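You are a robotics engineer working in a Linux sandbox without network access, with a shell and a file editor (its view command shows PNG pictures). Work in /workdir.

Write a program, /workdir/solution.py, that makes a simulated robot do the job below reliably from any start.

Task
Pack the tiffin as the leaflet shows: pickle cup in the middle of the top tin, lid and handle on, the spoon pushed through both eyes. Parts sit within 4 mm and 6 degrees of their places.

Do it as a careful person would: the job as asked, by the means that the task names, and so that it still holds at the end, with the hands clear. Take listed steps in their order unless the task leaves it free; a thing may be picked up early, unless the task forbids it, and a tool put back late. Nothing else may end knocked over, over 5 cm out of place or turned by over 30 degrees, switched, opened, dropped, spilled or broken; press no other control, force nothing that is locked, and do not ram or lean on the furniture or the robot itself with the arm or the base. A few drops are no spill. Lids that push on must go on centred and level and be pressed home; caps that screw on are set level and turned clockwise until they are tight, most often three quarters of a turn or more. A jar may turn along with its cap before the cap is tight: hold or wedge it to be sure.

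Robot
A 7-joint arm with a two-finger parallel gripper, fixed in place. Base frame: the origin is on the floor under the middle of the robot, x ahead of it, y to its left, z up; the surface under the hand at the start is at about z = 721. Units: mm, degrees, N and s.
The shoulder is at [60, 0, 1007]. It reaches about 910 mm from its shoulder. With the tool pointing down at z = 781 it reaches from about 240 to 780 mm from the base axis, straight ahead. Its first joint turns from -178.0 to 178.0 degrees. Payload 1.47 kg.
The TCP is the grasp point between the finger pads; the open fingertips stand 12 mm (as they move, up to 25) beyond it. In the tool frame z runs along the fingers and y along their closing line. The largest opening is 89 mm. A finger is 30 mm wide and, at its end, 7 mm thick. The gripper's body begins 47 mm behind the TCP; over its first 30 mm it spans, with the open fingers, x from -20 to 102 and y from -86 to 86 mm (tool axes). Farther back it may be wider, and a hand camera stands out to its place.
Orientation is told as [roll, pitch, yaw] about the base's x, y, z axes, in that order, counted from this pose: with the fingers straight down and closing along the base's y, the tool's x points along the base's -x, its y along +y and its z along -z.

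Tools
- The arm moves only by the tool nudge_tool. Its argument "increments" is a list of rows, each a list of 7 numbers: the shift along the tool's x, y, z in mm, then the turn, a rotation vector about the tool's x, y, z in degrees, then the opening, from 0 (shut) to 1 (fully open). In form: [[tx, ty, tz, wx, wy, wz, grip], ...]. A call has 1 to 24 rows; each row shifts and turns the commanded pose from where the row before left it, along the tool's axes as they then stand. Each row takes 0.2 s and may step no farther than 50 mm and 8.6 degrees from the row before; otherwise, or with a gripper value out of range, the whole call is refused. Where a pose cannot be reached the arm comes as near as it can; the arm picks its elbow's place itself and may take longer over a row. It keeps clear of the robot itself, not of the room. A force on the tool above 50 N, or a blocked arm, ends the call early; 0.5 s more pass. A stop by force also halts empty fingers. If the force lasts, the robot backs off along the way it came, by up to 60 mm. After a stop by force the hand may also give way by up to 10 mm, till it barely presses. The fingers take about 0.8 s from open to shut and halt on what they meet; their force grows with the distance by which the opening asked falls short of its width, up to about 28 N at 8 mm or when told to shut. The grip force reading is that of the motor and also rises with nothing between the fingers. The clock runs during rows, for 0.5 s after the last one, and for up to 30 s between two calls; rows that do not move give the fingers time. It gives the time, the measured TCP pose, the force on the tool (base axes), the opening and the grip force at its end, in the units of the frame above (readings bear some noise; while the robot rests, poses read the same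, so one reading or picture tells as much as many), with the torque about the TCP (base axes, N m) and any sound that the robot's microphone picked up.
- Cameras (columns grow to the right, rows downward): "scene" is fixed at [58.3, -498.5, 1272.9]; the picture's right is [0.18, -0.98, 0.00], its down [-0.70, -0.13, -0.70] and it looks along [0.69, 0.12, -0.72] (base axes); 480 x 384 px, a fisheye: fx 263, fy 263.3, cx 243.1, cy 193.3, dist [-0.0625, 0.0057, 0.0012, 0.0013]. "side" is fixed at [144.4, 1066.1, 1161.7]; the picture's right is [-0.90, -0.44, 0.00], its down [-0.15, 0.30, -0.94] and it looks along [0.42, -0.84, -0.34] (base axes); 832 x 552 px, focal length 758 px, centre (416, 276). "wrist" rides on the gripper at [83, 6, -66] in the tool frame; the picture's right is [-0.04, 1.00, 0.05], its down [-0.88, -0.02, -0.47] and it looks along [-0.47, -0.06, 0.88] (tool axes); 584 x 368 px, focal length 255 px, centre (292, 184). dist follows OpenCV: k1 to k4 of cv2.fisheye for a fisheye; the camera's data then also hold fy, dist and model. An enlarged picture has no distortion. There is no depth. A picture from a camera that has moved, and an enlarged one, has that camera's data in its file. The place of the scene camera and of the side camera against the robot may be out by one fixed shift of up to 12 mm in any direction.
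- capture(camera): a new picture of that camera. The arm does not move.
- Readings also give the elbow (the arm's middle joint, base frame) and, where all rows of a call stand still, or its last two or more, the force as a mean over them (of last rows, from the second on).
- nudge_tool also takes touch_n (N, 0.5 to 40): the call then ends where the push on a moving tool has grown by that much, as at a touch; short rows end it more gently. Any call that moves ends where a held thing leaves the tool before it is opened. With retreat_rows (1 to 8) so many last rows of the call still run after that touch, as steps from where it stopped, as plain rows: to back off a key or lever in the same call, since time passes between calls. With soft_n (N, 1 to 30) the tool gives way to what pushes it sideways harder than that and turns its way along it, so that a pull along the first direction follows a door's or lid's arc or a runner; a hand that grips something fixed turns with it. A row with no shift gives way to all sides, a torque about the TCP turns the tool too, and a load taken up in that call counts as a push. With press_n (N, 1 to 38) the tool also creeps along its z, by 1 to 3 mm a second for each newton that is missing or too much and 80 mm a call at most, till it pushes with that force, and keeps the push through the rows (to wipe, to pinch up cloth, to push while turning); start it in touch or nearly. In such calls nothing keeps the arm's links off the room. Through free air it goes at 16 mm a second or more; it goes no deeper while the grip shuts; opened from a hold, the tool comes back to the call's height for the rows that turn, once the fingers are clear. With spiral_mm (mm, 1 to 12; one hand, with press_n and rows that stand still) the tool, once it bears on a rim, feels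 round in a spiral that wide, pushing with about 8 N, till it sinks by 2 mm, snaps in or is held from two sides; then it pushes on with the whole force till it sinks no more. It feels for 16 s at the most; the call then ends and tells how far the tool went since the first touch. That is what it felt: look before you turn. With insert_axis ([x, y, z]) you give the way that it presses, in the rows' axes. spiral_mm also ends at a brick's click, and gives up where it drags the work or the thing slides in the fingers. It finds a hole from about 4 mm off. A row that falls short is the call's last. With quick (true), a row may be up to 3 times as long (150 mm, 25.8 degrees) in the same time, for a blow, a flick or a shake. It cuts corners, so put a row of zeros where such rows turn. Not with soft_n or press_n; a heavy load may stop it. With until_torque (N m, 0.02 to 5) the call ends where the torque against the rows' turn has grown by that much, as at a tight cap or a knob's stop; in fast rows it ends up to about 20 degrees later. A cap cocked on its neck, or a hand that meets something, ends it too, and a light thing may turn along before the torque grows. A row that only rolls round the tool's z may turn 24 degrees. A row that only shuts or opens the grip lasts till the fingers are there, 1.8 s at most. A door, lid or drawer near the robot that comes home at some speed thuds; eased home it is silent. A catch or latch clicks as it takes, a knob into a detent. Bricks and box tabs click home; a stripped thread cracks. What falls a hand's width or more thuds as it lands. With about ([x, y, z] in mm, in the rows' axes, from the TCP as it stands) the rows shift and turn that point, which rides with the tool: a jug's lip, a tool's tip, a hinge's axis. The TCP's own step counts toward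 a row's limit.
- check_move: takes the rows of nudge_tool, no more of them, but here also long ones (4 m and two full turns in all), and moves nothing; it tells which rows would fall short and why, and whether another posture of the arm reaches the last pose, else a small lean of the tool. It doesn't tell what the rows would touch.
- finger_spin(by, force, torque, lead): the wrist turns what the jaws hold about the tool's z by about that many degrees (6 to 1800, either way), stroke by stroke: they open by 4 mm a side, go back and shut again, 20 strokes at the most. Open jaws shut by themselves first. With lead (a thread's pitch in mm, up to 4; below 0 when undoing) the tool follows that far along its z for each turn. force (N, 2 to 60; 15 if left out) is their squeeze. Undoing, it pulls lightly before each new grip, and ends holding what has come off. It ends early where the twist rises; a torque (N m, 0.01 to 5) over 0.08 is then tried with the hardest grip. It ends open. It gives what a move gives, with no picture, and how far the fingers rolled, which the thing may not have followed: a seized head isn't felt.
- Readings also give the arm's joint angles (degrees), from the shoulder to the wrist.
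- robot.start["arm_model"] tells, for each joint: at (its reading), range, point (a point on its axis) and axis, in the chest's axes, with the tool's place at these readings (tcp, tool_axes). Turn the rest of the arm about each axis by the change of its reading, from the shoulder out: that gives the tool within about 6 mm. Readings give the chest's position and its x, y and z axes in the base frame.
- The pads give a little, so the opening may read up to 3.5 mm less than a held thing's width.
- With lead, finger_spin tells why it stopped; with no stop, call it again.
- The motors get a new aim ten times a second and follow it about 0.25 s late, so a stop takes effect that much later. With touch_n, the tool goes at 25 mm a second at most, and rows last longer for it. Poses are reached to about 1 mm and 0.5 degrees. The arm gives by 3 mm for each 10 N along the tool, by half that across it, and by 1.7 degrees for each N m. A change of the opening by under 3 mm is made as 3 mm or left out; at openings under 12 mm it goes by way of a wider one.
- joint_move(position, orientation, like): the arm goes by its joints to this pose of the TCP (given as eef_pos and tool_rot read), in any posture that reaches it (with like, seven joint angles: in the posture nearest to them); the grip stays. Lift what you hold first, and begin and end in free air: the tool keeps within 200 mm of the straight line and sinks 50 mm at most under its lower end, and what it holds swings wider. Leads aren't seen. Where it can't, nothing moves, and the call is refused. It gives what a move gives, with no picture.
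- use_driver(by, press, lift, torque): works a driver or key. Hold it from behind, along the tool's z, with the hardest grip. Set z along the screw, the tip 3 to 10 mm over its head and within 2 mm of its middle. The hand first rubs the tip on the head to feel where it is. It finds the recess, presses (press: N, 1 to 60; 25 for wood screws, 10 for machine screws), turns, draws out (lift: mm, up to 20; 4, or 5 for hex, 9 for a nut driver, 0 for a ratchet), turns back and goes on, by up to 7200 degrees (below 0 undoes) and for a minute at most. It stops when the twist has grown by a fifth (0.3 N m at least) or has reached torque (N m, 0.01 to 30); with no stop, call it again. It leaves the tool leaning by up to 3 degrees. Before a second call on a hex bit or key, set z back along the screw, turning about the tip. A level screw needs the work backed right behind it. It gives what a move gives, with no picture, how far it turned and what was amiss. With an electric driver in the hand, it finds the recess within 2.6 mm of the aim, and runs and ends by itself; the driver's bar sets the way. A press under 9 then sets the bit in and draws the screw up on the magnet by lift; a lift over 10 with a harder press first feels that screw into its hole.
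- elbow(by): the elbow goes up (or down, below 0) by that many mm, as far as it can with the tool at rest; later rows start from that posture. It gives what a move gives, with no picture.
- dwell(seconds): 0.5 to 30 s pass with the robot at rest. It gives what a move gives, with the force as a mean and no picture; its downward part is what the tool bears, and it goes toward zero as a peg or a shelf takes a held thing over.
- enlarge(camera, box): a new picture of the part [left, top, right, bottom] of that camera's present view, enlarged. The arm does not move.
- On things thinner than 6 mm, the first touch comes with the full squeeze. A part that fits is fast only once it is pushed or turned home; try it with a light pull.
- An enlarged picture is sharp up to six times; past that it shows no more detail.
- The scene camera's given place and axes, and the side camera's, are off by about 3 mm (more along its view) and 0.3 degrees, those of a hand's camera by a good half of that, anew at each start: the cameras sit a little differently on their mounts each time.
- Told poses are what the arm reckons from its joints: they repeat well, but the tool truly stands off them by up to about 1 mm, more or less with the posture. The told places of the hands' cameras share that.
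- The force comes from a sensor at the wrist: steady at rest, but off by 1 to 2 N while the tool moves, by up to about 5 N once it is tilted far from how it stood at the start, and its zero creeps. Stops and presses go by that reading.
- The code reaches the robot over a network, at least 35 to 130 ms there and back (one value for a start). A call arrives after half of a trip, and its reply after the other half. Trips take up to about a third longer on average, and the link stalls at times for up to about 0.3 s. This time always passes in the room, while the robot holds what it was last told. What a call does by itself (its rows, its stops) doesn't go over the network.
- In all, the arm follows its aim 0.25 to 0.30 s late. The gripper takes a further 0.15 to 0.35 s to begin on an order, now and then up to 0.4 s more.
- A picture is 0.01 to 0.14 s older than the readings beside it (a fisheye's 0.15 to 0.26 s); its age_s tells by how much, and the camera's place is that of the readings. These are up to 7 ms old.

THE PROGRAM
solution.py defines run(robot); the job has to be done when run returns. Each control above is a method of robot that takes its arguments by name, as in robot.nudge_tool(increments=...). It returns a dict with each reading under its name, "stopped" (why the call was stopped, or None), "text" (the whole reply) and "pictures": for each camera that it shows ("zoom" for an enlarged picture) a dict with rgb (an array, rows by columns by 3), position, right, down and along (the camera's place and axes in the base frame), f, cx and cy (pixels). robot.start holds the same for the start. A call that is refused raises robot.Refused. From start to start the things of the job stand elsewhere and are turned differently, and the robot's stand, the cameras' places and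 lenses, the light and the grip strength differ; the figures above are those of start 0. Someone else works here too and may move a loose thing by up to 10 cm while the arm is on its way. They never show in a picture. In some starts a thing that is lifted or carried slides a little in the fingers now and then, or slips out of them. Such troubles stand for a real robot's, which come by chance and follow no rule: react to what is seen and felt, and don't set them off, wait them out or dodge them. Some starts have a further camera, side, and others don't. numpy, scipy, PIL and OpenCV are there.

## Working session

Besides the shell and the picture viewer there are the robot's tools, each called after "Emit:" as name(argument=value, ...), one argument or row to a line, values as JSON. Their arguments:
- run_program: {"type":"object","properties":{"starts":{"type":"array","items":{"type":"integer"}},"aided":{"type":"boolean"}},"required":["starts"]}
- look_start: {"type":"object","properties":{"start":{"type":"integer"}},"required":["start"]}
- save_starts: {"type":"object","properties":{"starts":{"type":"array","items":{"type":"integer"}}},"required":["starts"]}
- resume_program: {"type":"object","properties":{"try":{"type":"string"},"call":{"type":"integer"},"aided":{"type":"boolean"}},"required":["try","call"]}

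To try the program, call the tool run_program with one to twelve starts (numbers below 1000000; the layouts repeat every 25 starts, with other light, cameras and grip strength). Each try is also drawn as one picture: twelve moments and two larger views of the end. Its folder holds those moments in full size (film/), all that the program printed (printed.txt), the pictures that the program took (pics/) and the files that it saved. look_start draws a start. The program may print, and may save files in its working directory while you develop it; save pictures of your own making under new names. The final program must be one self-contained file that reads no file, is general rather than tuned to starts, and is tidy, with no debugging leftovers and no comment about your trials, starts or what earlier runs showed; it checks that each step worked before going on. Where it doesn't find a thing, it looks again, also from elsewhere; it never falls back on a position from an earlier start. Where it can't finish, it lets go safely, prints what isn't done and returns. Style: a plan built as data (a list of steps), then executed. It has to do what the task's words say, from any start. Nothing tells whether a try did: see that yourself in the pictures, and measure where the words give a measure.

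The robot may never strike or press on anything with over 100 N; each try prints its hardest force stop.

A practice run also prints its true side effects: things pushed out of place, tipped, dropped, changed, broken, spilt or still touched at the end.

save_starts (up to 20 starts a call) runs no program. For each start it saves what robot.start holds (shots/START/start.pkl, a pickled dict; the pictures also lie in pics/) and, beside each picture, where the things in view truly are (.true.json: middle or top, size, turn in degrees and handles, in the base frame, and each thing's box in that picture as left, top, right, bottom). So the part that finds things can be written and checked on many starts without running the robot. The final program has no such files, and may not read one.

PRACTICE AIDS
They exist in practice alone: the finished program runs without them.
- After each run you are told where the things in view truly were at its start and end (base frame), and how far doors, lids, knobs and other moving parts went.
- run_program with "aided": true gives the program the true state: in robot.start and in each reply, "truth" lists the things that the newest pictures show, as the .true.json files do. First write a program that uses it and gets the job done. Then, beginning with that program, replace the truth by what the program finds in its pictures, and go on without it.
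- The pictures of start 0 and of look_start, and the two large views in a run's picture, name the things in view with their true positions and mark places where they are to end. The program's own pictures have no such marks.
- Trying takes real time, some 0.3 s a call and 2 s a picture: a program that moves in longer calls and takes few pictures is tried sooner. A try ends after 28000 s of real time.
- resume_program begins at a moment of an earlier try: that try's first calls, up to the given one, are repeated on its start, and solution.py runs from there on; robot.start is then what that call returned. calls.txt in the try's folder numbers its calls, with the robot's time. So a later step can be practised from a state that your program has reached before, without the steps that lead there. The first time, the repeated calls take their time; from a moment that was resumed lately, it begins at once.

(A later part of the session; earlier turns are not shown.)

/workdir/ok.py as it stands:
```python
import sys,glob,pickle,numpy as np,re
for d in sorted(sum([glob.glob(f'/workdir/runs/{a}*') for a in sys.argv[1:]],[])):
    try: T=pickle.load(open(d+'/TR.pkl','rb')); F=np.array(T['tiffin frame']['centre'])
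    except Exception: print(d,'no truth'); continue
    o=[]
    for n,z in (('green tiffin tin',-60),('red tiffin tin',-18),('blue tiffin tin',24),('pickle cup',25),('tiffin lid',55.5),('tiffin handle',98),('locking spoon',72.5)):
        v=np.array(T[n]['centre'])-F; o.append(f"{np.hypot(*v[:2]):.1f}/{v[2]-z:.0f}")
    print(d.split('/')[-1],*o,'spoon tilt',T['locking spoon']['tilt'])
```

```bash
cd /workdir && python3 ok.py 049; ./sm 049 "" 5
```

```text
049_start216 1.4/0 1.4/0 1.0/0 1.4/0 1.0/-0 1.4/0 19.7/0 spoon tilt 0
049_start218 1.0/0 1.0/0 0.0/0 0.0/0 1.0/-0 1.0/0 20.1/0 spoon tilt 0
049_start232 1.4/0 1.0/0 0.0/0 1.0/0 0.0/-0 0.0/0 20.2/0 spoon tilt 0
049_start233 0.0/0 1.0/0 1.4/0 1.0/0 1.4/0 0.0/0 20.0/0 spoon tilt 0
049_start234 0.0/0 0.0/0 1.0/0 1.0/0 0.0/-0 0.0/0 19.8/0 spoon tilt 0
049_start235 1.4/0 1.0/0 1.0/0 1.0/0 1.0/-0 1.0/0 20.0/0 spoon tilt 0
049_start236 1.0/0 1.0/0 0.0/0 1.4/0 0.0/0 1.0/0 19.7/0 spoon tilt 0
049_start237 1.4/0 1.4/0 1.0/0 1.4/0 1.4/-0 1.4/0 19.4/0 spoon tilt 0
049_start238 1.0/0 0.0/0 1.0/0 1.0/0 1.4/-0 0.0/0 20.0/4 spoon tilt 180
049_start239 1.0/0 1.0/0 1.0/0 1.0/0 1.0/-0 0.0/0 20.2/-0 spoon tilt 0
== 049_start216 contacts 9 cpu 69.95 MB 345
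[514 681s] pick handle cost 52.6 (-28, 0, 50.0) [ 53.6 487.75 779.36 -74.8 -38.6 10.49] 479.97
[541 726s] SLID handle 0.73 [-0.79 -0.41 -1.85 -0.15 2.49 0.41] err [ 0.8 -0.1 -0.8] 0.1 tilt 3 f45.jpg
== 049_start218 contacts 8 cpu 68.32 MB 341
== 049_start232 contacts 8 cpu 88.11 MB 344
[78 69s] REACH time: 69.1 | eef_pos: [363.5, 333.7, 1079.9] | tool_rot: [-0.1, 0.0, 70.6] | contact_force: [0.
[524 684s] SOUGHT lid [312.22 248.47 720.05] 1.88 err [ 0.2 -1.5 1.6] -0.0 tilt 0
== 049_start233 contacts 8 cpu 72.61 MB 341
[654 855s] SOUGHT spoon [354.59 300.37 745. ] 0.15 err [ 0.4 -0.2 -0.6] 0.4 tilt 0
== 049_start234 contacts 8 cpu 70.31 MB 345
[200 251s] SOUGHT red tin [678.23 141.38 727.35] 0.0 err [-0.8 -0.6 -0.7] 0.0 tilt 0
== 049_start235 contacts 8 cpu 70.54 MB 346
== 049_start236 contacts 9 cpu 76.31 MB 349
[283 378s] SOUGHT blue tin [639.32 179.23 730.13] 0.0 err [ 0.3 -0.8 -0.9] -0.0 tilt 0
[305 404s] SOUGHT blue tin [639.37 179.75 731.39] 0.0 err [ 0.4 -0.2 0.4] -0.0 tilt 0
[386 517s] pick cup cost 68.5 (0, 0, 20) [ 10.61 791.38 760.71 50.61 -33.23 -27.29] 630.68
== 049_start237 contacts 19 cpu 78.22 MB 341
[187 235s] SOUGHT frame [447.16 530.53 716.28] 0.0 err [-0.8 0.5 0.3] -0.2 tilt 0
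== 049_start238 contacts 11 cpu 80.33 MB 345
[645 876s] SOUGHT spoon [392.31 395.68 728.43] 1.1 err [ 8.5 -68.6 1. ] 179.8 tilt 180
[907 1254s] SOUGHT spoon [501.59 311.2 722.31] 1.46 err [ 2.8 -68.3 0.9] 180.0 tilt 180
== 049_start239 contacts 9 cpu 74.22 MB 343
[215 287s] SOUGHT red tin [392.98 463.4 735.71] 0.0 err [-0. 0.4 0.7] -0.0 tilt 0
[584 809s] SLID handle 1.0 [ 0.59 -0.8 -16.83 -0.75 -0.63 0.47] err [ 0.2 -0.1 0.4] 0.2 tilt 0 f46.jpg
```

```bash
cd /workdir && ls && wc -l src/*.py dev/log.py && ls runs | tail -12 && cat build.sh
```

```text
build.sh
dev
last
lg
ls_shots.py
mont.py
noise.py
offs.py
ok.py
pics
runs
shots
sm
solution.py
src
start0
v
   85 src/a_geo.py
  186 src/b_arm.py
  188 src/c_shapes.py
  386 src/d_vision.py
  145 src/e_world.py
  545 src/f_skills.py
  201 src/g_spoon.py
   52 src/h_plan.py
   56 dev/log.py
 1844 total
048_start230
048_start231
049_start216
049_start218
049_start232
049_start233
049_start234
049_start235
049_start236
049_start237
049_start238
049_start239
cat /workdir/src/*.py /workdir/dev/log.py > /workdir/solution.py; python3 -m pyflakes /workdir/solution.py 2>/dev/null | head; python3 -c "import ast;ast.parse(open('/workdir/solution.py').read())"
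```

```bash
cd /workdir && cat src/h_plan.py src/g_spoon.py
```

```text
# ---------------------------------------------------------------- the plan


@dataclass(frozen=True)
class Step:
    text: str
    skill: object
    thing: str = ""
    height: float = 0.0     # where the thing's origin ends, over the table
    slack: float = 1.8      # how far above that it may come to bear
    lean: float = 45.0      # how far the hand may lean as it seats the thing
    press: bool = False


PLAN = [
    Step("find the parts", Packer.survey),
    Step("measure the frame", Packer.measure_frame),
    Step("green tin into the frame", Packer.stack, "green tin", 4),
    Step("red tin onto the green one", Packer.stack, "red tin", 46),
    Step("blue tin onto the red one", Packer.stack, "blue tin", 88),
    Step("pickle cup into the middle of the blue tin", Packer.stack, "cup", 100, slack=4, lean=10),
    Step("lid on, pressed home", Packer.stack, "lid", 130, slack=4.5, press=True),
    Step("handle over both posts", Packer.stack, "handle", 157, slack=6),
    Step("spoon off its rest", Packer.lay_out),
    Step("spoon through both eyes", Packer.thread),
    Step("spoon pushed home", Packer.push_home),
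]
LAST_STEP = Step("hand clear", Packer.withdraw)
ATTEMPTS = 12


def carry_out(packer, step, refusal):
    """Try a step till it has worked. False if it does not."""
    for attempt in range(ATTEMPTS):
        try:
            log('STEP', step.text)
            packer.recover(step)
            step.skill(packer, step)
            return True
        except (Trouble, refusal) as trouble:
            log('TROUBLE', trouble)
            print(f"{step.text}, attempt {attempt + 1}: {trouble}")
    return False


def run(robot):
    packer, to_do = Packer(robot), list(PLAN)
    while to_do and carry_out(packer, to_do[0], robot.Refused):
        to_do.pop(0)
    if not carry_out(packer, LAST_STEP, robot.Refused):
        to_do.append(LAST_STEP)
    print("Not done: " + "; ".join(step.text for step in to_do) if to_do else "The tiffin is packed.")

    # -------------------------------- the spoon

    def lay_out(self, step):
        """Lift the spoon by its blade and lay it on the bare table, where the fingers can get at its shoulder."""
        world = self.world
        if not world.held:
            middle = [*(MAP_AXIS[cells].mean() for cells in world.area.nonzero()), world.table]
            self.overview = self.overlook(middle, -14) + self.overlook(middle, 14)
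            self.pick("spoon", GRIPS["spoon"])
        terrain = Terrain(world.heights())
        self.put_aside(lambda pose: terrain.cost(pose @ SPOON_GRIP.hand(6), SPOON_GRIP.gape))

    def thread(self, step):
        """Take the spoon by its shoulder and slide it through both eyes, as far as the fingers can go."""
        world = self.world
        pose, terrain = world.poses["spoon"], Terrain(world.heights(but="spoon"))
        if not world.held and pose[2, 3] > world.table + 50:
            if tilt_of(pose) < 5:
                return self.confirm_spoon()
            self.draw_out()
        if world.held or tilt_of(pose) > 4 or terrain.cost(pose @ SPOON_GRIP.hand(6), SPOON_GRIP.gape) > 2 * CRAMPED:
            self.lay_out(step)
        self.measure_frame(step)
        self.pick("spoon", [SPOON_GRIP], half_turns=(0,))
        self.slide_in(self.best_side())
        self.confirm_spoon()

    def eyes(self):
        """The spoon's two possible places, as it lies in the eyes."""
        lie = shift(-POST_FACE, 0, EYE_Z - 1)
        return [self.world.poses["frame"] @ spin @ lie for spin in turns_of("frame")]

    def way_to_go(self, spoon):
        """How far a pose of the spoon is from the nearer of its places, and that place."""
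        return cheapest([(length((eye - spoon)[:3, 3]), eye) for eye in self.eyes()])

    def best_side(self):
        """The held spoon's goal, in the middle of the eyes and on the side where the hand has more room."""
        world, options = self.world, []
        terrain = Terrain(world.heights(but="frame"))
        for eye in self.eyes():
            home = eye @ shift(z=1 + BLADE_THICKNESS / 2)
            hands = [home @ shift(x) @ inverse(world.hold) for x in (-BLADE - 16, -70, 0)]
            options.append((max(terrain.cost(hand, SPOON_GRIP.gape) for hand in hands), home))
        log('thread', [round(float(o[0])) if o[0] < 1e9 else -1 for o in options])
        return cheapest(options)[1]

    def slide_in(self, home):
        arm, world = self.arm, self.world
        self.convey(home @ shift(-BLADE - 16, 0, 35))
        self.gauge_tip(home)
        for x, careful in ((-BLADE + 12, 30), (-26, 2), (-11, 30)):
            short, push = self.advance(home @ shift(x), home[:3, 0], 0.9, 0, careful=careful, stride=1.5, fine=True)
            if push is not None and short > 2:
                raise Trouble("the spoon catches on its way through the eyes")
        world.poses["spoon"], world.held = upright(arm.pose @ world.hold), None
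        arm.line(shift(z=-1.5) @ arm.aim)
        arm.jaws(40)
        arm.line(shift(*-70 * home[:3, 0]) @ arm.aim, step=10)

    def draw_back(self):
        """Move the held spoon along its length till its tip is clear of the frame."""
        spoon = self.arm.aim @ self.world.hold
        way = max(0.0, BLADE + 16 - self.way_to_go(spoon)[0])
        self.arm.line(within_reach(shift(*-way * spoon[:3, 0]) @ self.arm.aim), step=6)

    def gauge_tip(self, home):
        """Rest the spoon's tip on the nearer post for a moment, to learn how high it is."""
        arm, world = self.arm, self.world
        lever = BLADE - 9
        on_post = home @ shift(-lever, 0, POST_TOP + BLADE_THICKNESS / 2 - EYE_Z)
        self.check_hold()
        short, push = self.advance(on_post, -UP, 0.45, beyond=18, careful=50, stride=1.0, fine=True)
        if push is None:
            raise Trouble("the spoon's tip does not meet the post")
        world.hold = world.hold @ turn(y=np.degrees(short / lever))
        arm.line(shift(z=6) @ arm.aim, step=8)
        self.draw_back()

    def push_home(self, step):
        """Push the spoon by its bowl till its shoulder is seen to lie against the post."""
        arm, world = self.arm, self.world
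        self.thread(step)
        for _ in range(4):
            spoon = upright(world.poses["spoon"])
            gap = difference(spoon, self.way_to_go(spoon)[1])[0]
            if gap < 1.8:
                return
            hand = spoon @ shift(-HEAD - 8, 0, -2) @ SPOON_GRIP.hand(6)
            behind = shift(*-9 * spoon[:3, 0]) @ hand
            self.travel(behind)
            arm.jaws(0)
            if arm.feel(behind, 1.8, careful=12, stride=2) is not None:
                raise Trouble("the fingers do not get down behind the spoon")
            push = arm.feel(shift(*(gap + 2) * spoon[:3, 0]) @ hand, 1.0, careful=200, fine=True)
            moved = max(0.0, (arm.pose - hand)[:3, 3] @ spoon[:3, 0])
            log('  push', push, moved, gap)
            world.poses["spoon"] = spoon @ shift(min(gap, moved))
            arm.line(behind, step=10)
            self.confirm_spoon()
        raise Trouble("the spoon does not go home")

    def confirm_spoon(self):
        """See that the spoon lies in the line of the eyes, with its tip in the farther one."""
        world = self.world
        self.rise()
        self.locate_posts(self.from_both_sides("frame"))
        views = self.from_both_sides("spoon")
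        pose, share = refit("spoon", SPOON_HEAD, world.poses["spoon"], views, world.solids(self.arm.pose, "spoon"))
        off = difference(self.way_to_go(pose)[1], pose)
        log_fit('confirm', self, "spoon", pose, share, views, off)
        if share < SPOON_HEAD.proof or abs(off[1:]).max() > 5:
            self.find_spoon()
            raise Trouble("the spoon does not lie in both eyes")
        world.poses["spoon"] = pose

    # -------------------------------- when things go wrong

    def recover(self, step):
        """After a trouble: if the held thing has left the fingers, find out where it is."""
        arm, world, name = self.arm, self.world, self.world.held
        arm.rest(arm.pose)
        if name == "spoon" and self.holding:
            self.draw_back()
        if name and not self.holding:
            log('LOST', name, arm.opening, (arm.pose @ world.hold)[:3, 3])
            world.poses[name], world.held = upright(arm.pose @ world.hold), None
            arm.jaws(self.grip.gape)
            if name == "spoon":
                self.find_spoon()
            else:
                self.seek(name, world.poses[name][:3, 3], step.height)

    def find_spoon(self):
        """Look for the spoon in the nearer eye, where it may hang at any depth and droop; then on the table."""
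        world, last = self.world, self.world.poses["spoon"]
        gap, eye = self.way_to_go(last)
        if gap < BLADE + 5:
            self.travel(eye @ shift(-70) @ SPOON_GRIP.hand(6))
            views = self.from_both_sides("spoon", eye @ turn(y=-20) @ shift(-100), margin=50)
            solids = world.solids(self.arm.pose, "spoon")
            guesses = [eye @ turn(y=-droop) @ shift(-out) for droop in range(0, 61, 6) for out in range(0, 121, 8)]
            pose, share = max((refit("spoon", SPOON_HEAD, guess, views, solids) for guess in guesses),
                              key=lambda result: result[1])
            log_fit('  HANGS', self, "spoon", pose, share, views, difference(eye, pose))
            if share > SPOON_HEAD.proof + 0.1:
                world.poses["spoon"] = pose
                return
        self.seek("spoon", last[:3, 3])

    def draw_out(self):
        """Take the spoon that hangs in one eye and draw it out along its length."""
        spoon, terrain = self.world.poses["spoon"], Terrain(self.world.heights(but="spoon"))
        hands = [spoon @ HANGING_GRIP.hand(*way) for way in product(HANGING_GRIP.leans, (0, 180))]
        _, hand = cheapest([(terrain.cost(hand, HANGING_GRIP.gape), hand) for hand in hands])
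        log('draw out', _, to_polar(hand))
        self.travel(hand)
        self.arm.jaws(HANGING_GRIP.gape)
        try:
            self.take("spoon", HANGING_GRIP, hand, lift=0)
        except Trouble:
            self.find_spoon()
            raise
        self.draw_back()

    def stand_up(self, name="toppled handle"):
        """Right the handle: press on the upper edge of its plate, draw that away from the bar and down."""
        arm, world = self.arm, self.world
        terrain = Terrain(world.heights(but=name))

        def stroke(pose, hand):
            return [shift(*pose[:3, :3] @ point) @ hand for point in RIGHTING_STROKE]

        def best_hand(pose):
            hands = [pose @ shift(0, 2, 30 + fingertip(0)) @ turn(z=angle) @ DOWN for angle in (-90, 90)]
            options = [(max(terrain.cost(way, 0) for way in stroke(pose, hand)), hand) for hand in hands]
            return min(options, key=lambda option: option[0])

        if not world.held and best_hand(world.poses[name])[0] > CRAMPED:
            self.pick(name, GRIPS[name])
        if world.held:
            self.put_aside(lambda pose: best_hand(pose)[0])
        _, hand = cheapest([best_hand(world.poses[name])])
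        log('stand up', _)
        self.travel(hand)
        arm.jaws(0)
        if arm.feel(shift(z=-9) @ hand, 7, careful=15) is not None and arm.pose[2, 3] < hand[2, 3] + 5:
            arm.through(stroke(world.poses[name], arm.aim), step=1.5)
        with suppress(Trouble):
            self.seek(name, hand[:3, 3])
        if name in world.poses:
            raise Trouble("the handle does not stand up")

    def withdraw(self, step):
        """Put down whatever is still held and take the hand well clear."""
        if self.world.held:
            self.put_aside()
        self.rise(room=80)
```

```bash
cd /workdir && cat src/f_skills.py
```

```text
# ---------------------------------------------------------------- grips

LEANS = (0, 4, -4, 8, -8, 11, 15, -15, 22, -22, 29, 36, 43, 50, 57)


@dataclass(frozen=True)
class Grip:
    point: tuple            # where the pads bear, in the thing's axes
    depth: float            # how far below that the fingertips go
    width: float            # the opening that it reads when held
    gape: float             # the opening to come and go with
    leans: tuple = LEANS    # of the hand, about its closing line
    play: tuple = (0.5, 0.5, 1, 0.3, 0.3, 0)    # how the thing may shift and turn in it; empty if that can't be seen
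    squeeze: float = 0.0    # the opening to ask for
    spare: float = 5.5      # how much of the depth it can do without
    drops: tuple = (3, 9, 15)           # how far down to look for a thing that has slid in it
    cost: float = 0.0       # how much worse it is than the thing's best grip

    def hand(self, lean, half_turn=0):
        """The hand's pose in the thing's axes; a leaning finger is raised for its lower corner."""
        beyond = (self.depth - 10 * abs(np.sin(np.radians(lean)))) / np.cos(np.radians(lean))
        return (shift(*self.point) @ turn(z=180 + half_turn) @ turn(y=lean)
                @ DOWN @ shift(z=beyond - fingertip(self.width)))

    def clear(self, name):
        """The rise that takes the fingertips from the grip to just over the thing."""
        return shift(z=SHAPES[name].top - self.point[2] + self.depth + 9)


BAR_GRIP = Grip((0, 0, BAR_Z), 22, 15.5, 38, play=(3, 0.3, 0, 4, 0, 0.3))
BAR_END_GRIP = replace(BAR_GRIP, point=(-28, 0, BAR_Z), depth=15, gape=32, leans=range(-48, 49, 8), cost=20)
GRIPS = {**{name: [Grip((0, TIN_RADIUS - 2.5, 45), depth, 5.0, 26)] for name, depth in zip(TINS, (15.5, 17.5, 20))},
         "cup": [Grip((0, 0, 20), 15, 38.3, 56, squeeze=34)],
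         "lid": [Grip((0, 0, 20), 8.5, 25.5, 46)],
         "handle": [BAR_GRIP, BAR_END_GRIP],
         "toppled handle": [Grip((0, 48, 7.5), 6, 15.5, 34, play=()), Grip((0, 2, 25), 14, 4.0, 26, play=(), cost=2)],
         "spoon": [Grip((x, 0, 0), 8, 6.8, 17, (0, 10, -10, 20, -20), play=(), spare=5, cost=2 * rank)
                   for rank, x in enumerate((24, 100, 50, 76))]}
SPOON_GRIP = Grip((-7, 0, 0), 6.5, 14.8, 28, (6, 12, 18), play=(1, 2, 0, 0, 0, 2), drops=())
HANGING_GRIP = Grip((-9, 0, 0), 9, 14.8, 32, (0, 12, -12, 24, -24), play=())
SPOON_FLAT = shift(z=5.2) @ turn(y=1.3)     # how the spoon lies on a table
CRAMPED = 30.0                              # a cost from which on a thing is better put down and gripped anew


def turns_of(name):
    """The turns about its axis that make no difference to a thing."""
    return [turn(z=angle) for angle in np.arange(0, 360, SHAPES[name].period or 10)]


def cheapest(options):
    """The option, a tuple that begins with its cost, that costs least."""
    best = min(options, key=lambda option: option[0])
    if best[0] == np.inf:
        raise Trouble("it is out of the arm's reach")
    return best


# ---------------------------------------------------------------- skills

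# Polar poses (see to_polar) from which the table is surveyed, with bearings counted from the work's.
STATIONS = [(0, 460, 1130, 0, 0, -30), (-22, 540, 1120, 0, 0, -36), (0, 640, 1130, 0, 0, -52),
            (22, 540, 1120, 0, 0, -36), (10, 540, 1080, -90, 0, 0), (-10, 500, 1080, 90, 0, 0),
            (0, 420, 1080, 155, 0, 0)]
CARRY_HEIGHT = 72.0     # of a load over the table: clear of all the loose parts, wherever they may stand
RIGHTING_STROKE = [(0, -11, 0), (0, -19, -2), (0, -23, -11), (0, -25, -20), (0, -45, -18)]
WIGGLES = [radius * toward(angle)[:2] for radius in (1.5, 3) for angle in (0, 180, 60, 240, 120, 300)]


class Packer:
    def __init__(self, robot):
        self.arm = Arm(robot)
        self.camera = Camera(robot, self.arm)
        self.world = World()
        self.failed = []        # hand poses at which a grip did not work
        self.grip = None        # the grip on what is held
        self.overview = []      # the latest pictures of the whole table

    @property
    def holding(self):
        """Whether the fingers stand as wide as they should on the thing that they took."""
        return abs(self.arm.opening - self.grip.width) < 2.7

    # -------------------------------- getting about

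    def outline(self, hand):
        """Points on the hand and on what it holds."""
        points = carry(hand, hand_points(round(self.arm.opening, -1)))
        if not self.world.held:
            return points
        edges = SHAPES[self.world.held].edges[:, :3]
        return np.vstack([points, carry(hand @ self.world.hold, edges * [1, 1, 0])])

    def above(self, hand, room=22.0):
        """The hand, raised till it and its load are higher than the tiffin."""
        level = self.world.table + self.world.shape("frame").top + room
        return shift(z=max(0.0, level - self.outline(hand)[:, 2].min())) @ hand

    def rise(self, room=22.0):
        goal = within_reach(self.above(self.arm.aim, room))
        if goal[2, 3] > self.arm.aim[2, 3] + 1:
            self.arm.line(goal, step=14)

    def travel(self, hand):
        """Go over everything to a place above the given pose."""
        arm = self.arm
        self.rise()
        if arm.wound:
            self.straighten()
        arm.aim = arm.pose
        goal, terrain = within_reach(self.above(hand)), Terrain(self.world.clutter)
        lift = max(terrain.lift(self.outline(pose)) for pose in arm.way(goal))
        log('  travel lift', lift)
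        if lift:
            arm.line(within_reach(shift(z=lift) @ arm.aim))
        arm.swing(within_reach(shift(z=lift) @ goal))
        if lift:
            arm.line(goal)
        log('    joints', arm.reply['joint angles'])

    def straighten(self, goal=None):
        """Bring the arm back into its plain posture, high over the table."""
        log('  UNWIND', self.arm.reply['joint angles'])
        self.arm.line(within_reach(shift(z=STATIONS[0][2] - self.arm.aim[2, 3]) @ self.arm.aim), step=35)
        self.arm.unwind(self.arm.aim if goal is None else goal)

    def convey(self, pose):
        """Carry the held thing to a pose: low, round other things, and rising only where it has to."""
        arm, world = self.arm, self.world
        arm.aim, goal = arm.pose, within_reach(pose @ inverse(world.hold))
        foot = SHAPES[world.held].flat[:, :3] * [1, 1, 0]
        middle, terrain = carry(world.hold, foot.mean(0)), Terrain(world.heights())
        corners = world.route(carry(arm.aim, middle), carry(goal, middle), np.ptp(foot, axis=0).sum() / 4)
        marks = np.cumsum([0] + [length(leg[:2]) for leg in np.diff(corners, axis=0)])
        hands = [arm.aim] + arm.way(goal, step=15)
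        for k, mark in enumerate(np.linspace(0, marks[-1], len(hands))):
            place = [np.interp(mark, marks, corners[:, axis]) for axis in (0, 1)] + [world.table + CARRY_HEIGHT]
            hands[k] = within_reach(shift(*place - carry(hands[k], middle)) @ hands[k])
        lifts = [terrain.lift(np.vstack([self.outline(hand), forearm_points(hand)])) for hand in hands]
        lifts = [arm.aim[2, 3] - hands[0][2, 3], *lifts, goal[2, 3] - hands[-1][2, 3]]
        arch = np.minimum(np.maximum.accumulate(lifts), np.maximum.accumulate(lifts[::-1])[::-1])
        lifts = ndimage.maximum_filter(arch, 3)[1:-1]
        log('  convey', marks, lifts[::4].round())
        arm.through([within_reach(shift(z=lift) @ hand) for lift, hand in zip(lifts, hands)] + [goal], step=18)
        log('    joints', arm.reply['joint angles'])

    # -------------------------------- looking

    def survey(self, step):
        """Find the things and the table, map the clutter and learn how the camera really sits."""
        arm, camera, world = self.arm, self.camera, self.world
        bearing = self.bearing_of_work()
        stations, clouds = [], []
        for station in STATIONS:
            hand, triple = from_polar(np.add(station, np.eye(6)[0] * bearing)), []
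            for aside in (-35 * toward(heading(hand[:3, 0])), 35 * hand[:3, 1], np.zeros(3)):
                arm.swing(shift(*aside) @ hand)
                triple.append(camera.shoot())
            clouds.append(stereo(triple[2], triple[:2]))
            stations.append(camera.quarters())
        views = self.overview = sum(stations, [])
        sightings = [seen for station in stations for seen in sight_tins(station, world.table) if seen[0]]
        if len(sightings) < 5:
            raise Trouble("the tins are not to be seen")
        world.poses = cross_sightings(sightings)
        for _ in range(3):
            correction, world.poses = calibrate(stations, world.poses)
            camera.correction = camera.correction @ correction
            for view in views:
                view.pose = view.told @ camera.correction
        middle = np.mean([pose[:3, 3] for pose in world.poses.values()], 0)
        world.table = middle[2]
        log('  camera', difference(np.eye(4), camera.correction), 'table', world.table)
        for name in PARTS:
            if name not in world.poses:
                pose = search(name, SHAPES[name], views, world.table, middle, 480, world.solids(arm.pose, name))
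                if pose is not None:
                    world.poses[name] = pose
        known = solid_heights([(SHAPES[name], upright(pose)) for name, pose in world.poses.items()])
        world.clutter, world.area = clutter_heights(clouds, world.table, known), spanned(known)
        for name in PARTS:
            if name not in world.poses:
                self.seek(name, middle)
        world.area[widened(solid_heights([(SHAPES["spoon"], upright(world.poses["spoon"]))]), 16) > 0] = 0
        log_world(self)

    def bearing_of_work(self):
        first = to_polar(self.arm.aim)[0]
        self.straighten(from_polar((first, *STATIONS[0][1:])))
        for offset in (0, -45, 45, -90, 90):
            self.arm.swing(from_polar((np.clip(first + offset, -140, 140), *STATIONS[0][1:])))
            sightings = sight_tins(self.camera.quarters(), self.world.table)
            if sightings:
                bearing = heading(np.mean([pose[:3, 3] for _, pose, _ in sightings], 0) - SHOULDER)
                self.arm.swing(from_polar((bearing, *STATIONS[0][1:])))
                sightings += sight_tins(self.camera.quarters(), self.world.table)
                bearings = [heading(pose[:3, 3] - SHOULDER) for _, pose, _ in sightings]
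                return (min(bearings) + max(bearings)) / 2
        raise Trouble("the tins are not to be seen")

    def overlook(self, point, aside=0.0):
        """Pictures from straight over a point, or from so many degrees round the robot."""
        bearing, radius = to_polar(shift(*point) @ DOWN)[:2]
        self.travel(from_polar((bearing + aside, np.clip(radius - 40, 400, 680), self.world.table + 330, 0, 0, -28)))
        return self.camera.quarters()

    def seek(self, name, near, height=None):
        """Look for a thing that is lost, from more and more places: at height in the frame, and on the table."""
        world, views = self.world, []
        forms = [name] + [form for form in SHAPES if form != name and (form in name or name in form)]
        for asides, span in (((-8, 8), 220), ((28,), 450), ((-28,), 450)):
            for aside in asides:
                views = views[-4:] + self.overlook(near, aside)
            guesses = [(name, world.table + height, world.poses["frame"][:3, 3], 90)] if height else []
            for form, *place in guesses + [(form, world.table, near, span) for form in forms]:
                pose = search(form, world.shape(form), views, *place, world.solids(self.arm.pose, name), fallen=True)
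                if pose is not None:
                    world.poses.pop(name, None)
                    world.poses[form] = pose
                    log('  SOUGHT', form, pose[:3, 3], tilt_of(pose), err(form, pose))
                    if form != name:
                        raise Trouble(f"found the {form} instead of the {name}")
                    return
        raise Trouble(f"the {name} is not to be seen")

    def close_ups(self, name, pose, margin=10.0):
        points = self.world.shape(name).flat[:, :3]
        parts = [points]
        if name == "frame":
            parts += [POSTS[(POSTS[:, 2] > 140) & (POSTS[:, 0] * side > 0), :3] for side in (-1, 1)]
        if name == "spoon":
            parts = [points[points[:, 0] < 30], points[points[:, 0] > 30]]
        return [self.camera.close_up(carry(pose, part), margin) for part in parts]

    def from_both_sides(self, name, pose=None, margin=10.0):
        """Close-ups of a thing from its left and its right, with the hand turned as it is."""
        pose, views, start = self.world.poses[name] if pose is None else pose, [], self.arm.aim
        middle = carry(pose, self.world.shape(name).flat[:, :3].mean(0))
        left = unit(start[:3, 1] * [1, 1, 0])
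        ahead = np.cross(UP, left) * (30 + 0.7 * (start[2, 3] - middle[2]) * start[2, 0])
        for side in (-1, 1):
            hand = shift(*(middle - ahead + 60 * side * left - start[:3, 3])[:2]) @ start
            self.arm.line(within_reach(shift(z=Terrain(self.world.clutter).lift(self.outline(hand))) @ hand))
            views += self.close_ups(name, pose, margin)
        self.arm.line(start)
        return views

    def track(self, name, views):
        """Update a thing's pose from pictures. False if it has been moved; then it is sought."""
        world, shape = self.world, self.world.shape(name)
        before = world.poses[name]
        pose, share = refit(name, shape, before, views, world.solids(views[-1].hand, name))
        log_fit('  track', self, name, pose, share, views, difference(before, pose))
        if share > shape.proof:
            world.poses[name] = pose
            return True
        self.seek(name, before[:3, 3])
        return False

    def glance(self):
        """Check that the things in plain view are still in their places."""
        world, views = self.world, self.camera.quarters()
        for name, pose in list(world.poses.items()):
            shape, solids = world.shape(name), world.solids(self.arm.pose, name)
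            if np.any([view.shows(carry(pose, shape.flat[:, :3]), solids) for view in views], 0).mean() > 0.8:
                share = refit(name, shape, pose, views, solids)[1]
                log('    glance', name, share)
                if share < 0.7 * shape.proof:
                    self.seek(name, pose[:3, 3])
                    return length((world.poses[name] - pose)[:3, 3]) < 5
        return True

    def check_hold(self):
        """See how the thing sits in the fingers now. False if it has slid down or sagged in them."""
        world, name, grip = self.world, self.world.held, self.grip
        if not grip.play:
            return True
        shape, before, pads = SHAPES[name], self.arm.pose @ world.hold, shift(*grip.point)
        views, solids = self.close_ups(name, shift(z=-3) @ before), world.solids(self.arm.pose, name)
        pose, share = fit(shape, before, views, grip.play, 4, solids, grip.point)
        pose, share = fit(shape, pose, views, grip.play, 2.5, solids, grip.point)
        log_fit('  hold2', self, name, pose, share, views, difference(before, pose))
        if share < 0.85 and grip.drops:
            slides = [shift(x, 0, -drop) @ turn(x=sag) for x, drop, sag in product((0, -6, 6), grip.drops, (0, 5))]
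            free = [4, 1, 4, 4, 4, grip.play[5]]
            slid, match = max((fit(shape, before @ pads @ slide @ inverse(pads), views, free, 5, solids, grip.point)
                               for slide in slides), key=lambda result: result[1])
            if match > max(share + 0.12, 0.6) and length(difference(pose, slid)[2:5]) > 2:
                pose, share = fit(shape, slid, views, free, 2.5, solids, grip.point)
                log_fit('  SLID', self, name, pose, share, views, difference(before, pose))
        if share < 0.5 * shape.proof:
            raise Trouble(f"the {name} is not to be seen in the hand")
        world.hold = inverse(self.arm.pose) @ pose
        return length(difference(before, pose)[2:5]) < 4

    # -------------------------------- taking and leaving

    def pick(self, name, grips, half_turns=(0, 180), later=lambda hand: 0.0):
        """Take a thing up; later tells what a hand pose in the thing's axes will cost afterwards."""
        arm, world = self.arm, self.world
        for _ in range(4):
            terrain, options = Terrain(world.heights(but=name, hollow=world.in_frame(name))), []
            for grip, half_turn in product(grips, half_turns):
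                for local in (grip.hand(lean, half_turn) for lean in grip.leans):
                    extra = later(local) + grip.cost
                    for spin in turns_of(name):
                        hand = world.poses[name] @ spin @ local
                        repeats = sum(length(difference(hand, old)[:k]) < 12 for old in self.failed for k in (3, 6))
                        options.append((terrain.cost(hand, grip.gape) + extra + 20 * repeats, grip, spin, local))
            cost, grip, spin, local = cheapest(options)
            world.poses[name] = world.poses[name] @ spin
            log('pick', name, 'cost', cost, grip.point, to_polar(world.poses[name] @ local), stretch_of(world.poses[name] @ local))
            self.travel(world.poses[name] @ local)
            arm.jaws(grip.gape)
            hover = arm.aim
            if not self.glance() or arm.aim is not hover:
                continue
            views = self.from_both_sides(name) if name == "spoon" else self.close_ups(name, world.poses[name])
            if not self.track(name, views):
                continue
            if arm.feel(within_reach(grip.clear(name) @ world.poses[name] @ local), 3, careful=0) is not None:
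                self.failed.append(world.poses[name] @ local)
                raise Trouble(f"something is in the way to the {name}")
            if self.track(name, self.close_ups(name, world.poses[name])):
                return self.take(name, grip, world.poses[name] @ local)
        raise Trouble(f"the {name} does not stay in one place")

    def take(self, name, grip, hand, lift=20):
        """Go down to the pose hand, grip the thing and lift it a little."""
        arm, world = self.arm, self.world
        hand = shift(z=max(0.0, world.table - 1 - self.outline(hand)[:, 2].min())) @ hand
        self.failed.append(hand)
        arm.line(within_reach(shift(z=arm.aim[2, 3] - hand[2, 3]) @ hand))
        if arm.feel(hand, 1.6) is not None:
            arm.line(shift(z=0.4) @ arm.pose)
        log('  take: short by', arm.pose[2, 3] - hand[2, 3])
        if arm.pose[2, 3] - hand[2, 3] > grip.spare:
            raise Trouble(f"the fingers do not get down beside the {name}")
        arm.jaws(grip.squeeze)
        log('  take: opening', arm.opening, arm.reply['grasp_force'])
        self.grip = grip
        if not self.holding:
            arm.jaws(grip.gape)
            raise Trouble(f"the fingers did not close on the {name}")
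        self.failed.pop()
        world.held, world.hold = name, inverse(arm.pose) @ world.poses[name]
        arm.line(within_reach(shift(z=lift) @ arm.aim), step=5)
        if not self.check_hold():
            self.set_down(world.poses[name])
            raise Trouble(f"the {name} has slid in the fingers")

    def advance(self, goal, way, limit, beyond=7.0, **options):
        """Bring the held thing to goal along way, by feel; gives how far short it stops, and the push met."""
        arm, hand = self.arm, goal @ inverse(self.world.hold)
        arm.line(shift(*way * ((arm.aim - hand)[:3, 3] @ way)) @ hand, step=5)
        push = arm.feel(shift(*way * beyond) @ hand, limit, **options)
        log('  advance', push, (arm.pose - hand)[:3, 3])
        return (hand - arm.pose)[:3, 3] @ way, push

    def ease_in(self, goal, slack, limit, **options):
        """Lower the held thing to within slack of goal; where it catches, back off and try a little aside."""
        offset, guesses = np.zeros(2), iter(WIGGLES)
        for tries in range(len(WIGGLES)):
            short, push = self.advance(shift(*offset) @ goal, -UP, limit, **options)
            if push is None or short < slack * (1 + 0.1 * tries):
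                return
            self.arm.line(shift(z=4) @ self.arm.pose, step=3)
            if self.check_hold():
                guided = length(push[:2]) > 0.25 * length(push)
                offset = offset + unit(push[:2]) if guided else self.world.poses["frame"][:2, :2] @ next(guesses)
        raise Trouble(f"the {self.world.held} does not go into its place")

    def release(self):
        arm, world, name = self.arm, self.world, self.world.held
        arm.line(shift(z=-0.8) @ arm.pose)
        world.poses[name], world.held = arm.pose @ world.hold, None
        arm.jaws(self.grip.width + 12)
        arm.line(within_reach(self.grip.clear(name) @ arm.aim), step=6)

    def free_places(self, name):
        """Poses for the held thing on the table, the barest places first, with what they cost."""
        world = self.world
        rows, columns = (np.flatnonzero(world.area.any(axis)) for axis in (1, 0))
        edges = edge_field(self.overview, MAP_AXIS[rows], MAP_AXIS[columns], world.table, False)
        busy = np.ones_like(world.clutter)
        busy[np.ix_(rows, columns)] = np.hypot(*edges).T
        busy[(busy == 0) | (world.area == 0) | (world.heights() > 0)] = 3
        busy = widened(busy, 12) + 0.3 * widened(busy, 35)
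        places = []
        for x, y in product(MAP_AXIS[rows[::8]], MAP_AXIS[columns[::8]]):
            for angle in np.arange(0, SHAPES[name].period or 1, 30):
                pose = shift(x, y, world.table) @ turn(z=angle) @ (SPOON_FLAT if name == "spoon" else np.eye(4))
                foot = carry(pose, np.vstack([SHAPES[name].flat[::4, :3] * share for share in (1, 0.5)]))
                places.append((40 * float(busy[cells_of(foot)].max()), pose))
        log_busy(busy)
        return sorted(places, key=lambda place: place[0])

    def put_aside(self, later=lambda pose: 0.0):
        """Set the held thing down on a bare place; later tells what a pose of it will cost afterwards."""
        world, name = self.world, self.world.held
        terrain, options = Terrain(world.heights()), []
        for cost, pose in self.free_places(name):
            cost += 0.03 * abs(length((pose[:3, 3] - SHOULDER)[:2]) - 480)
            if options and cost > min(option[0] for option in options) - 2:
                continue
            cost += later(pose)
            options += [(cost + terrain.cost(pose @ spin @ inverse(world.hold), self.grip.gape), pose @ spin)
                        for spin in turns_of(name)]
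        cost, pose = cheapest(options)
        log('put aside', name, cost, pose[:3, 3], len(options))
        self.convey(shift(z=CARRY_HEIGHT) @ pose)
        with suppress(Trouble):
            self.check_hold()
        self.set_down(pose)

    def set_down(self, pose):
        name = self.world.held
        if self.advance(pose, -UP, 2.0, careful=25)[0] > 25:
            raise Trouble(f"the place for the {name} is not free")
        self.release()
        self.world.poses[name] = pose

    # -------------------------------- packing

    def seat_of(self, step):
        """A thing's place: over what it rests on, drawn toward the frame's axis by a part of their play."""
        world = self.world
        below = np.zeros(2) if step.thing == "handle" else world.packed.get(world.top, np.eye(4))[:2, 3]
        return world.poses["frame"] @ shift(*unit(below) * max(0.0, length(below) - 0.7), step.height)

    def best_turn(self, step, hold, terrain):
        """What it costs to seat a thing so held, and the turn about the frame's axis to give it."""
        options = []
        for spin in turns_of(step.thing):
            hand = self.seat_of(step) @ spin @ inverse(hold)
            entry = strain(shift(z=POST_TOP + 6 - step.height) @ hand)
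            excess = max(0.0, tilt_of(hand) - step.lean)
            options.append((terrain.cost(hand, GRIPS[step.thing][0].gape) + 0.3 * entry + 8 * excess, spin))
        return min(options, key=lambda option: option[0])

    def stack(self, step):
        """Take a thing and seat it in the frame."""
        world, name = self.world, step.thing

        def seating(hand):
            return min(self.best_turn(step, inverse(hand), terrain)[0], 1.5 * CRAMPED if may_regrip else np.inf)

        if "toppled handle" in world.poses:
            self.stand_up()
        if not world.held and world.in_frame(name) and not step.press:
            with suppress(Trouble):
                return self.confirm(step)
        for may_regrip in (True, False):
            terrain = Terrain(world.heights(but=name, hollow=True))
            if not world.held:
                self.pick(name, GRIPS[name], later=seating)
            log('  seating', seating(inverse(world.hold)))
            if may_regrip and seating(inverse(world.hold)) > CRAMPED:
                self.put_aside()
        for _ in range(3):
            _, spin = cheapest([self.best_turn(step, world.hold, Terrain(world.heights(hollow=True)))])
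            self.convey(shift(z=POST_TOP + 25 - step.height) @ self.seat_of(step) @ spin)
            if self.check_hold() and self.track("frame", self.close_ups("frame", world.poses["frame"])):
                break
        else:
            raise Trouble(f"the {name} or the frame does not stay in one place")
        self.seat(step, spin)
        self.release()
        self.confirm(step)

    def measure_frame(self, step):
        """Look at the frame from both sides of the line of its posts."""
        for _ in range(3):
            hands = [self.world.poses["frame"] @ spin @ DOWN for spin in turns_of("frame")]
            self.travel(min(hands, key=lambda hand: abs(spin_of(hand))))
            views = self.from_both_sides("frame")
            if self.track("frame", views):
                return self.locate_posts(views)
        raise Trouble("the frame does not stay in one place")

    def locate_posts(self, views):
        world = self.world
        posts = replace(world.shape("frame"), edges=POSTS)
        pose, share = refit("frame", posts, world.poses["frame"], views, world.solids(views[-1].hand, "frame"), 3)
        log_fit('  posts', self, 'frame', pose, share, [], difference(world.poses["frame"], pose))
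        if share > posts.proof:
            world.poses["frame"] = pose

    def locate_top(self):
        """Measure the uppermost tin's rim from where the hand stands, so that the arm's own errors cancel."""
        world = self.world
        whole, frame = world.shape("frame"), world.poses["frame"]
        views = [self.camera.close_up(carry(frame, whole.flat[:, :3]))]
        pose, share = fit(replace(whole, edges=whole.flat), frame, views, [1.5, 1.5, 0, 0, 0, 0], 2,
                          world.solids(self.arm.pose, "frame"))
        log_fit('  top', self, 'frame', pose, share, views, (pose - frame)[:3, 3])
        if share > 0.5:
            world.packed[world.top] = inverse(frame) @ pose @ world.packed[world.top]
            log('    top is', err(world.top, frame @ world.packed[world.top]))

    def seat(self, step, spin):
        """Lower the held thing past the tips of the posts, look again from close by, and set it in."""
        arm, world = self.arm, self.world
        arm.line(shift(z=POST_TOP + 6 - step.height) @ self.seat_of(step) @ spin @ inverse(world.hold), step=8)
        goal = self.seat_of(step) @ spin
        if step.thing != "handle":
            self.ease_in(shift(z=POST_TOP - 12 - step.height) @ goal, 0, 1.7, beyond=0, careful=20, stride=2)
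            self.ease_in(shift(z=16) @ goal, 0, 2.0, beyond=0, careful=2)
            self.check_hold()
            if world.packed:
                self.locate_top()
            goal = self.seat_of(step) @ spin
        self.ease_in(goal, step.slack, 3.0, careful=40)
        if step.press:
            self.press(goal @ inverse(world.hold))

    def press(self, goal):
        """Push the held lid down till it has sunk and sinks no more, without dragging the tins aside."""
        arm = self.arm
        zero, push, heights = arm.rest(), np.zeros(3), [arm.pose[2, 3]] * 3
        for _ in range(30):
            aside = 0.3 * push[:2] + 0.4 * (goal - arm.pose)[:2, 3]
            push = arm.rest(shift(*np.clip(aside, -1, 1), -1.5) @ arm.aim) - zero
            heights.append(arm.pose[2, 3])
            log('    press', push, (arm.pose - goal)[:3, 3])
            sunk = heights[-1] < max(heights[0] - 2.2, goal[2, 3] + 0.8)
            if push[2] > 38 or push[2] > 18 and sunk and heights[-4] - heights[-1] < 0.4:
                break

    def confirm(self, step):
        """See that a thing that was let go sits in its place."""
        world, name, shape = self.world, step.thing, SHAPES[step.thing]
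        self.rise()
        views = self.from_both_sides("frame")
        self.locate_posts(views)
        solids = world.solids(self.arm.pose, name)
        pose, share = fit(shape, world.poses[name], views, [3, 3, 3, 2, 2, 2 if shape.period else 0], 4, solids)
        local = inverse(world.poses["frame"]) @ pose
        log_fit('confirm', self, name, pose, share, views, np.r_[local[:3, 3] - step.height * UP, tilt_of(local)])
        if share < 0.8 * shape.proof:
            raise Trouble(f"the {name} is not to be seen in the frame")
        world.poses[name] = pose
        if length(local[:2, 3]) > 3.5 or abs(local[2, 3] - step.height) > 2.0 or tilt_of(local) > 4:
            raise Trouble(f"the {name} does not sit right")
        world.packed[name] = shift(*local[:2, 3], step.height)
        del world.poses[name]
```

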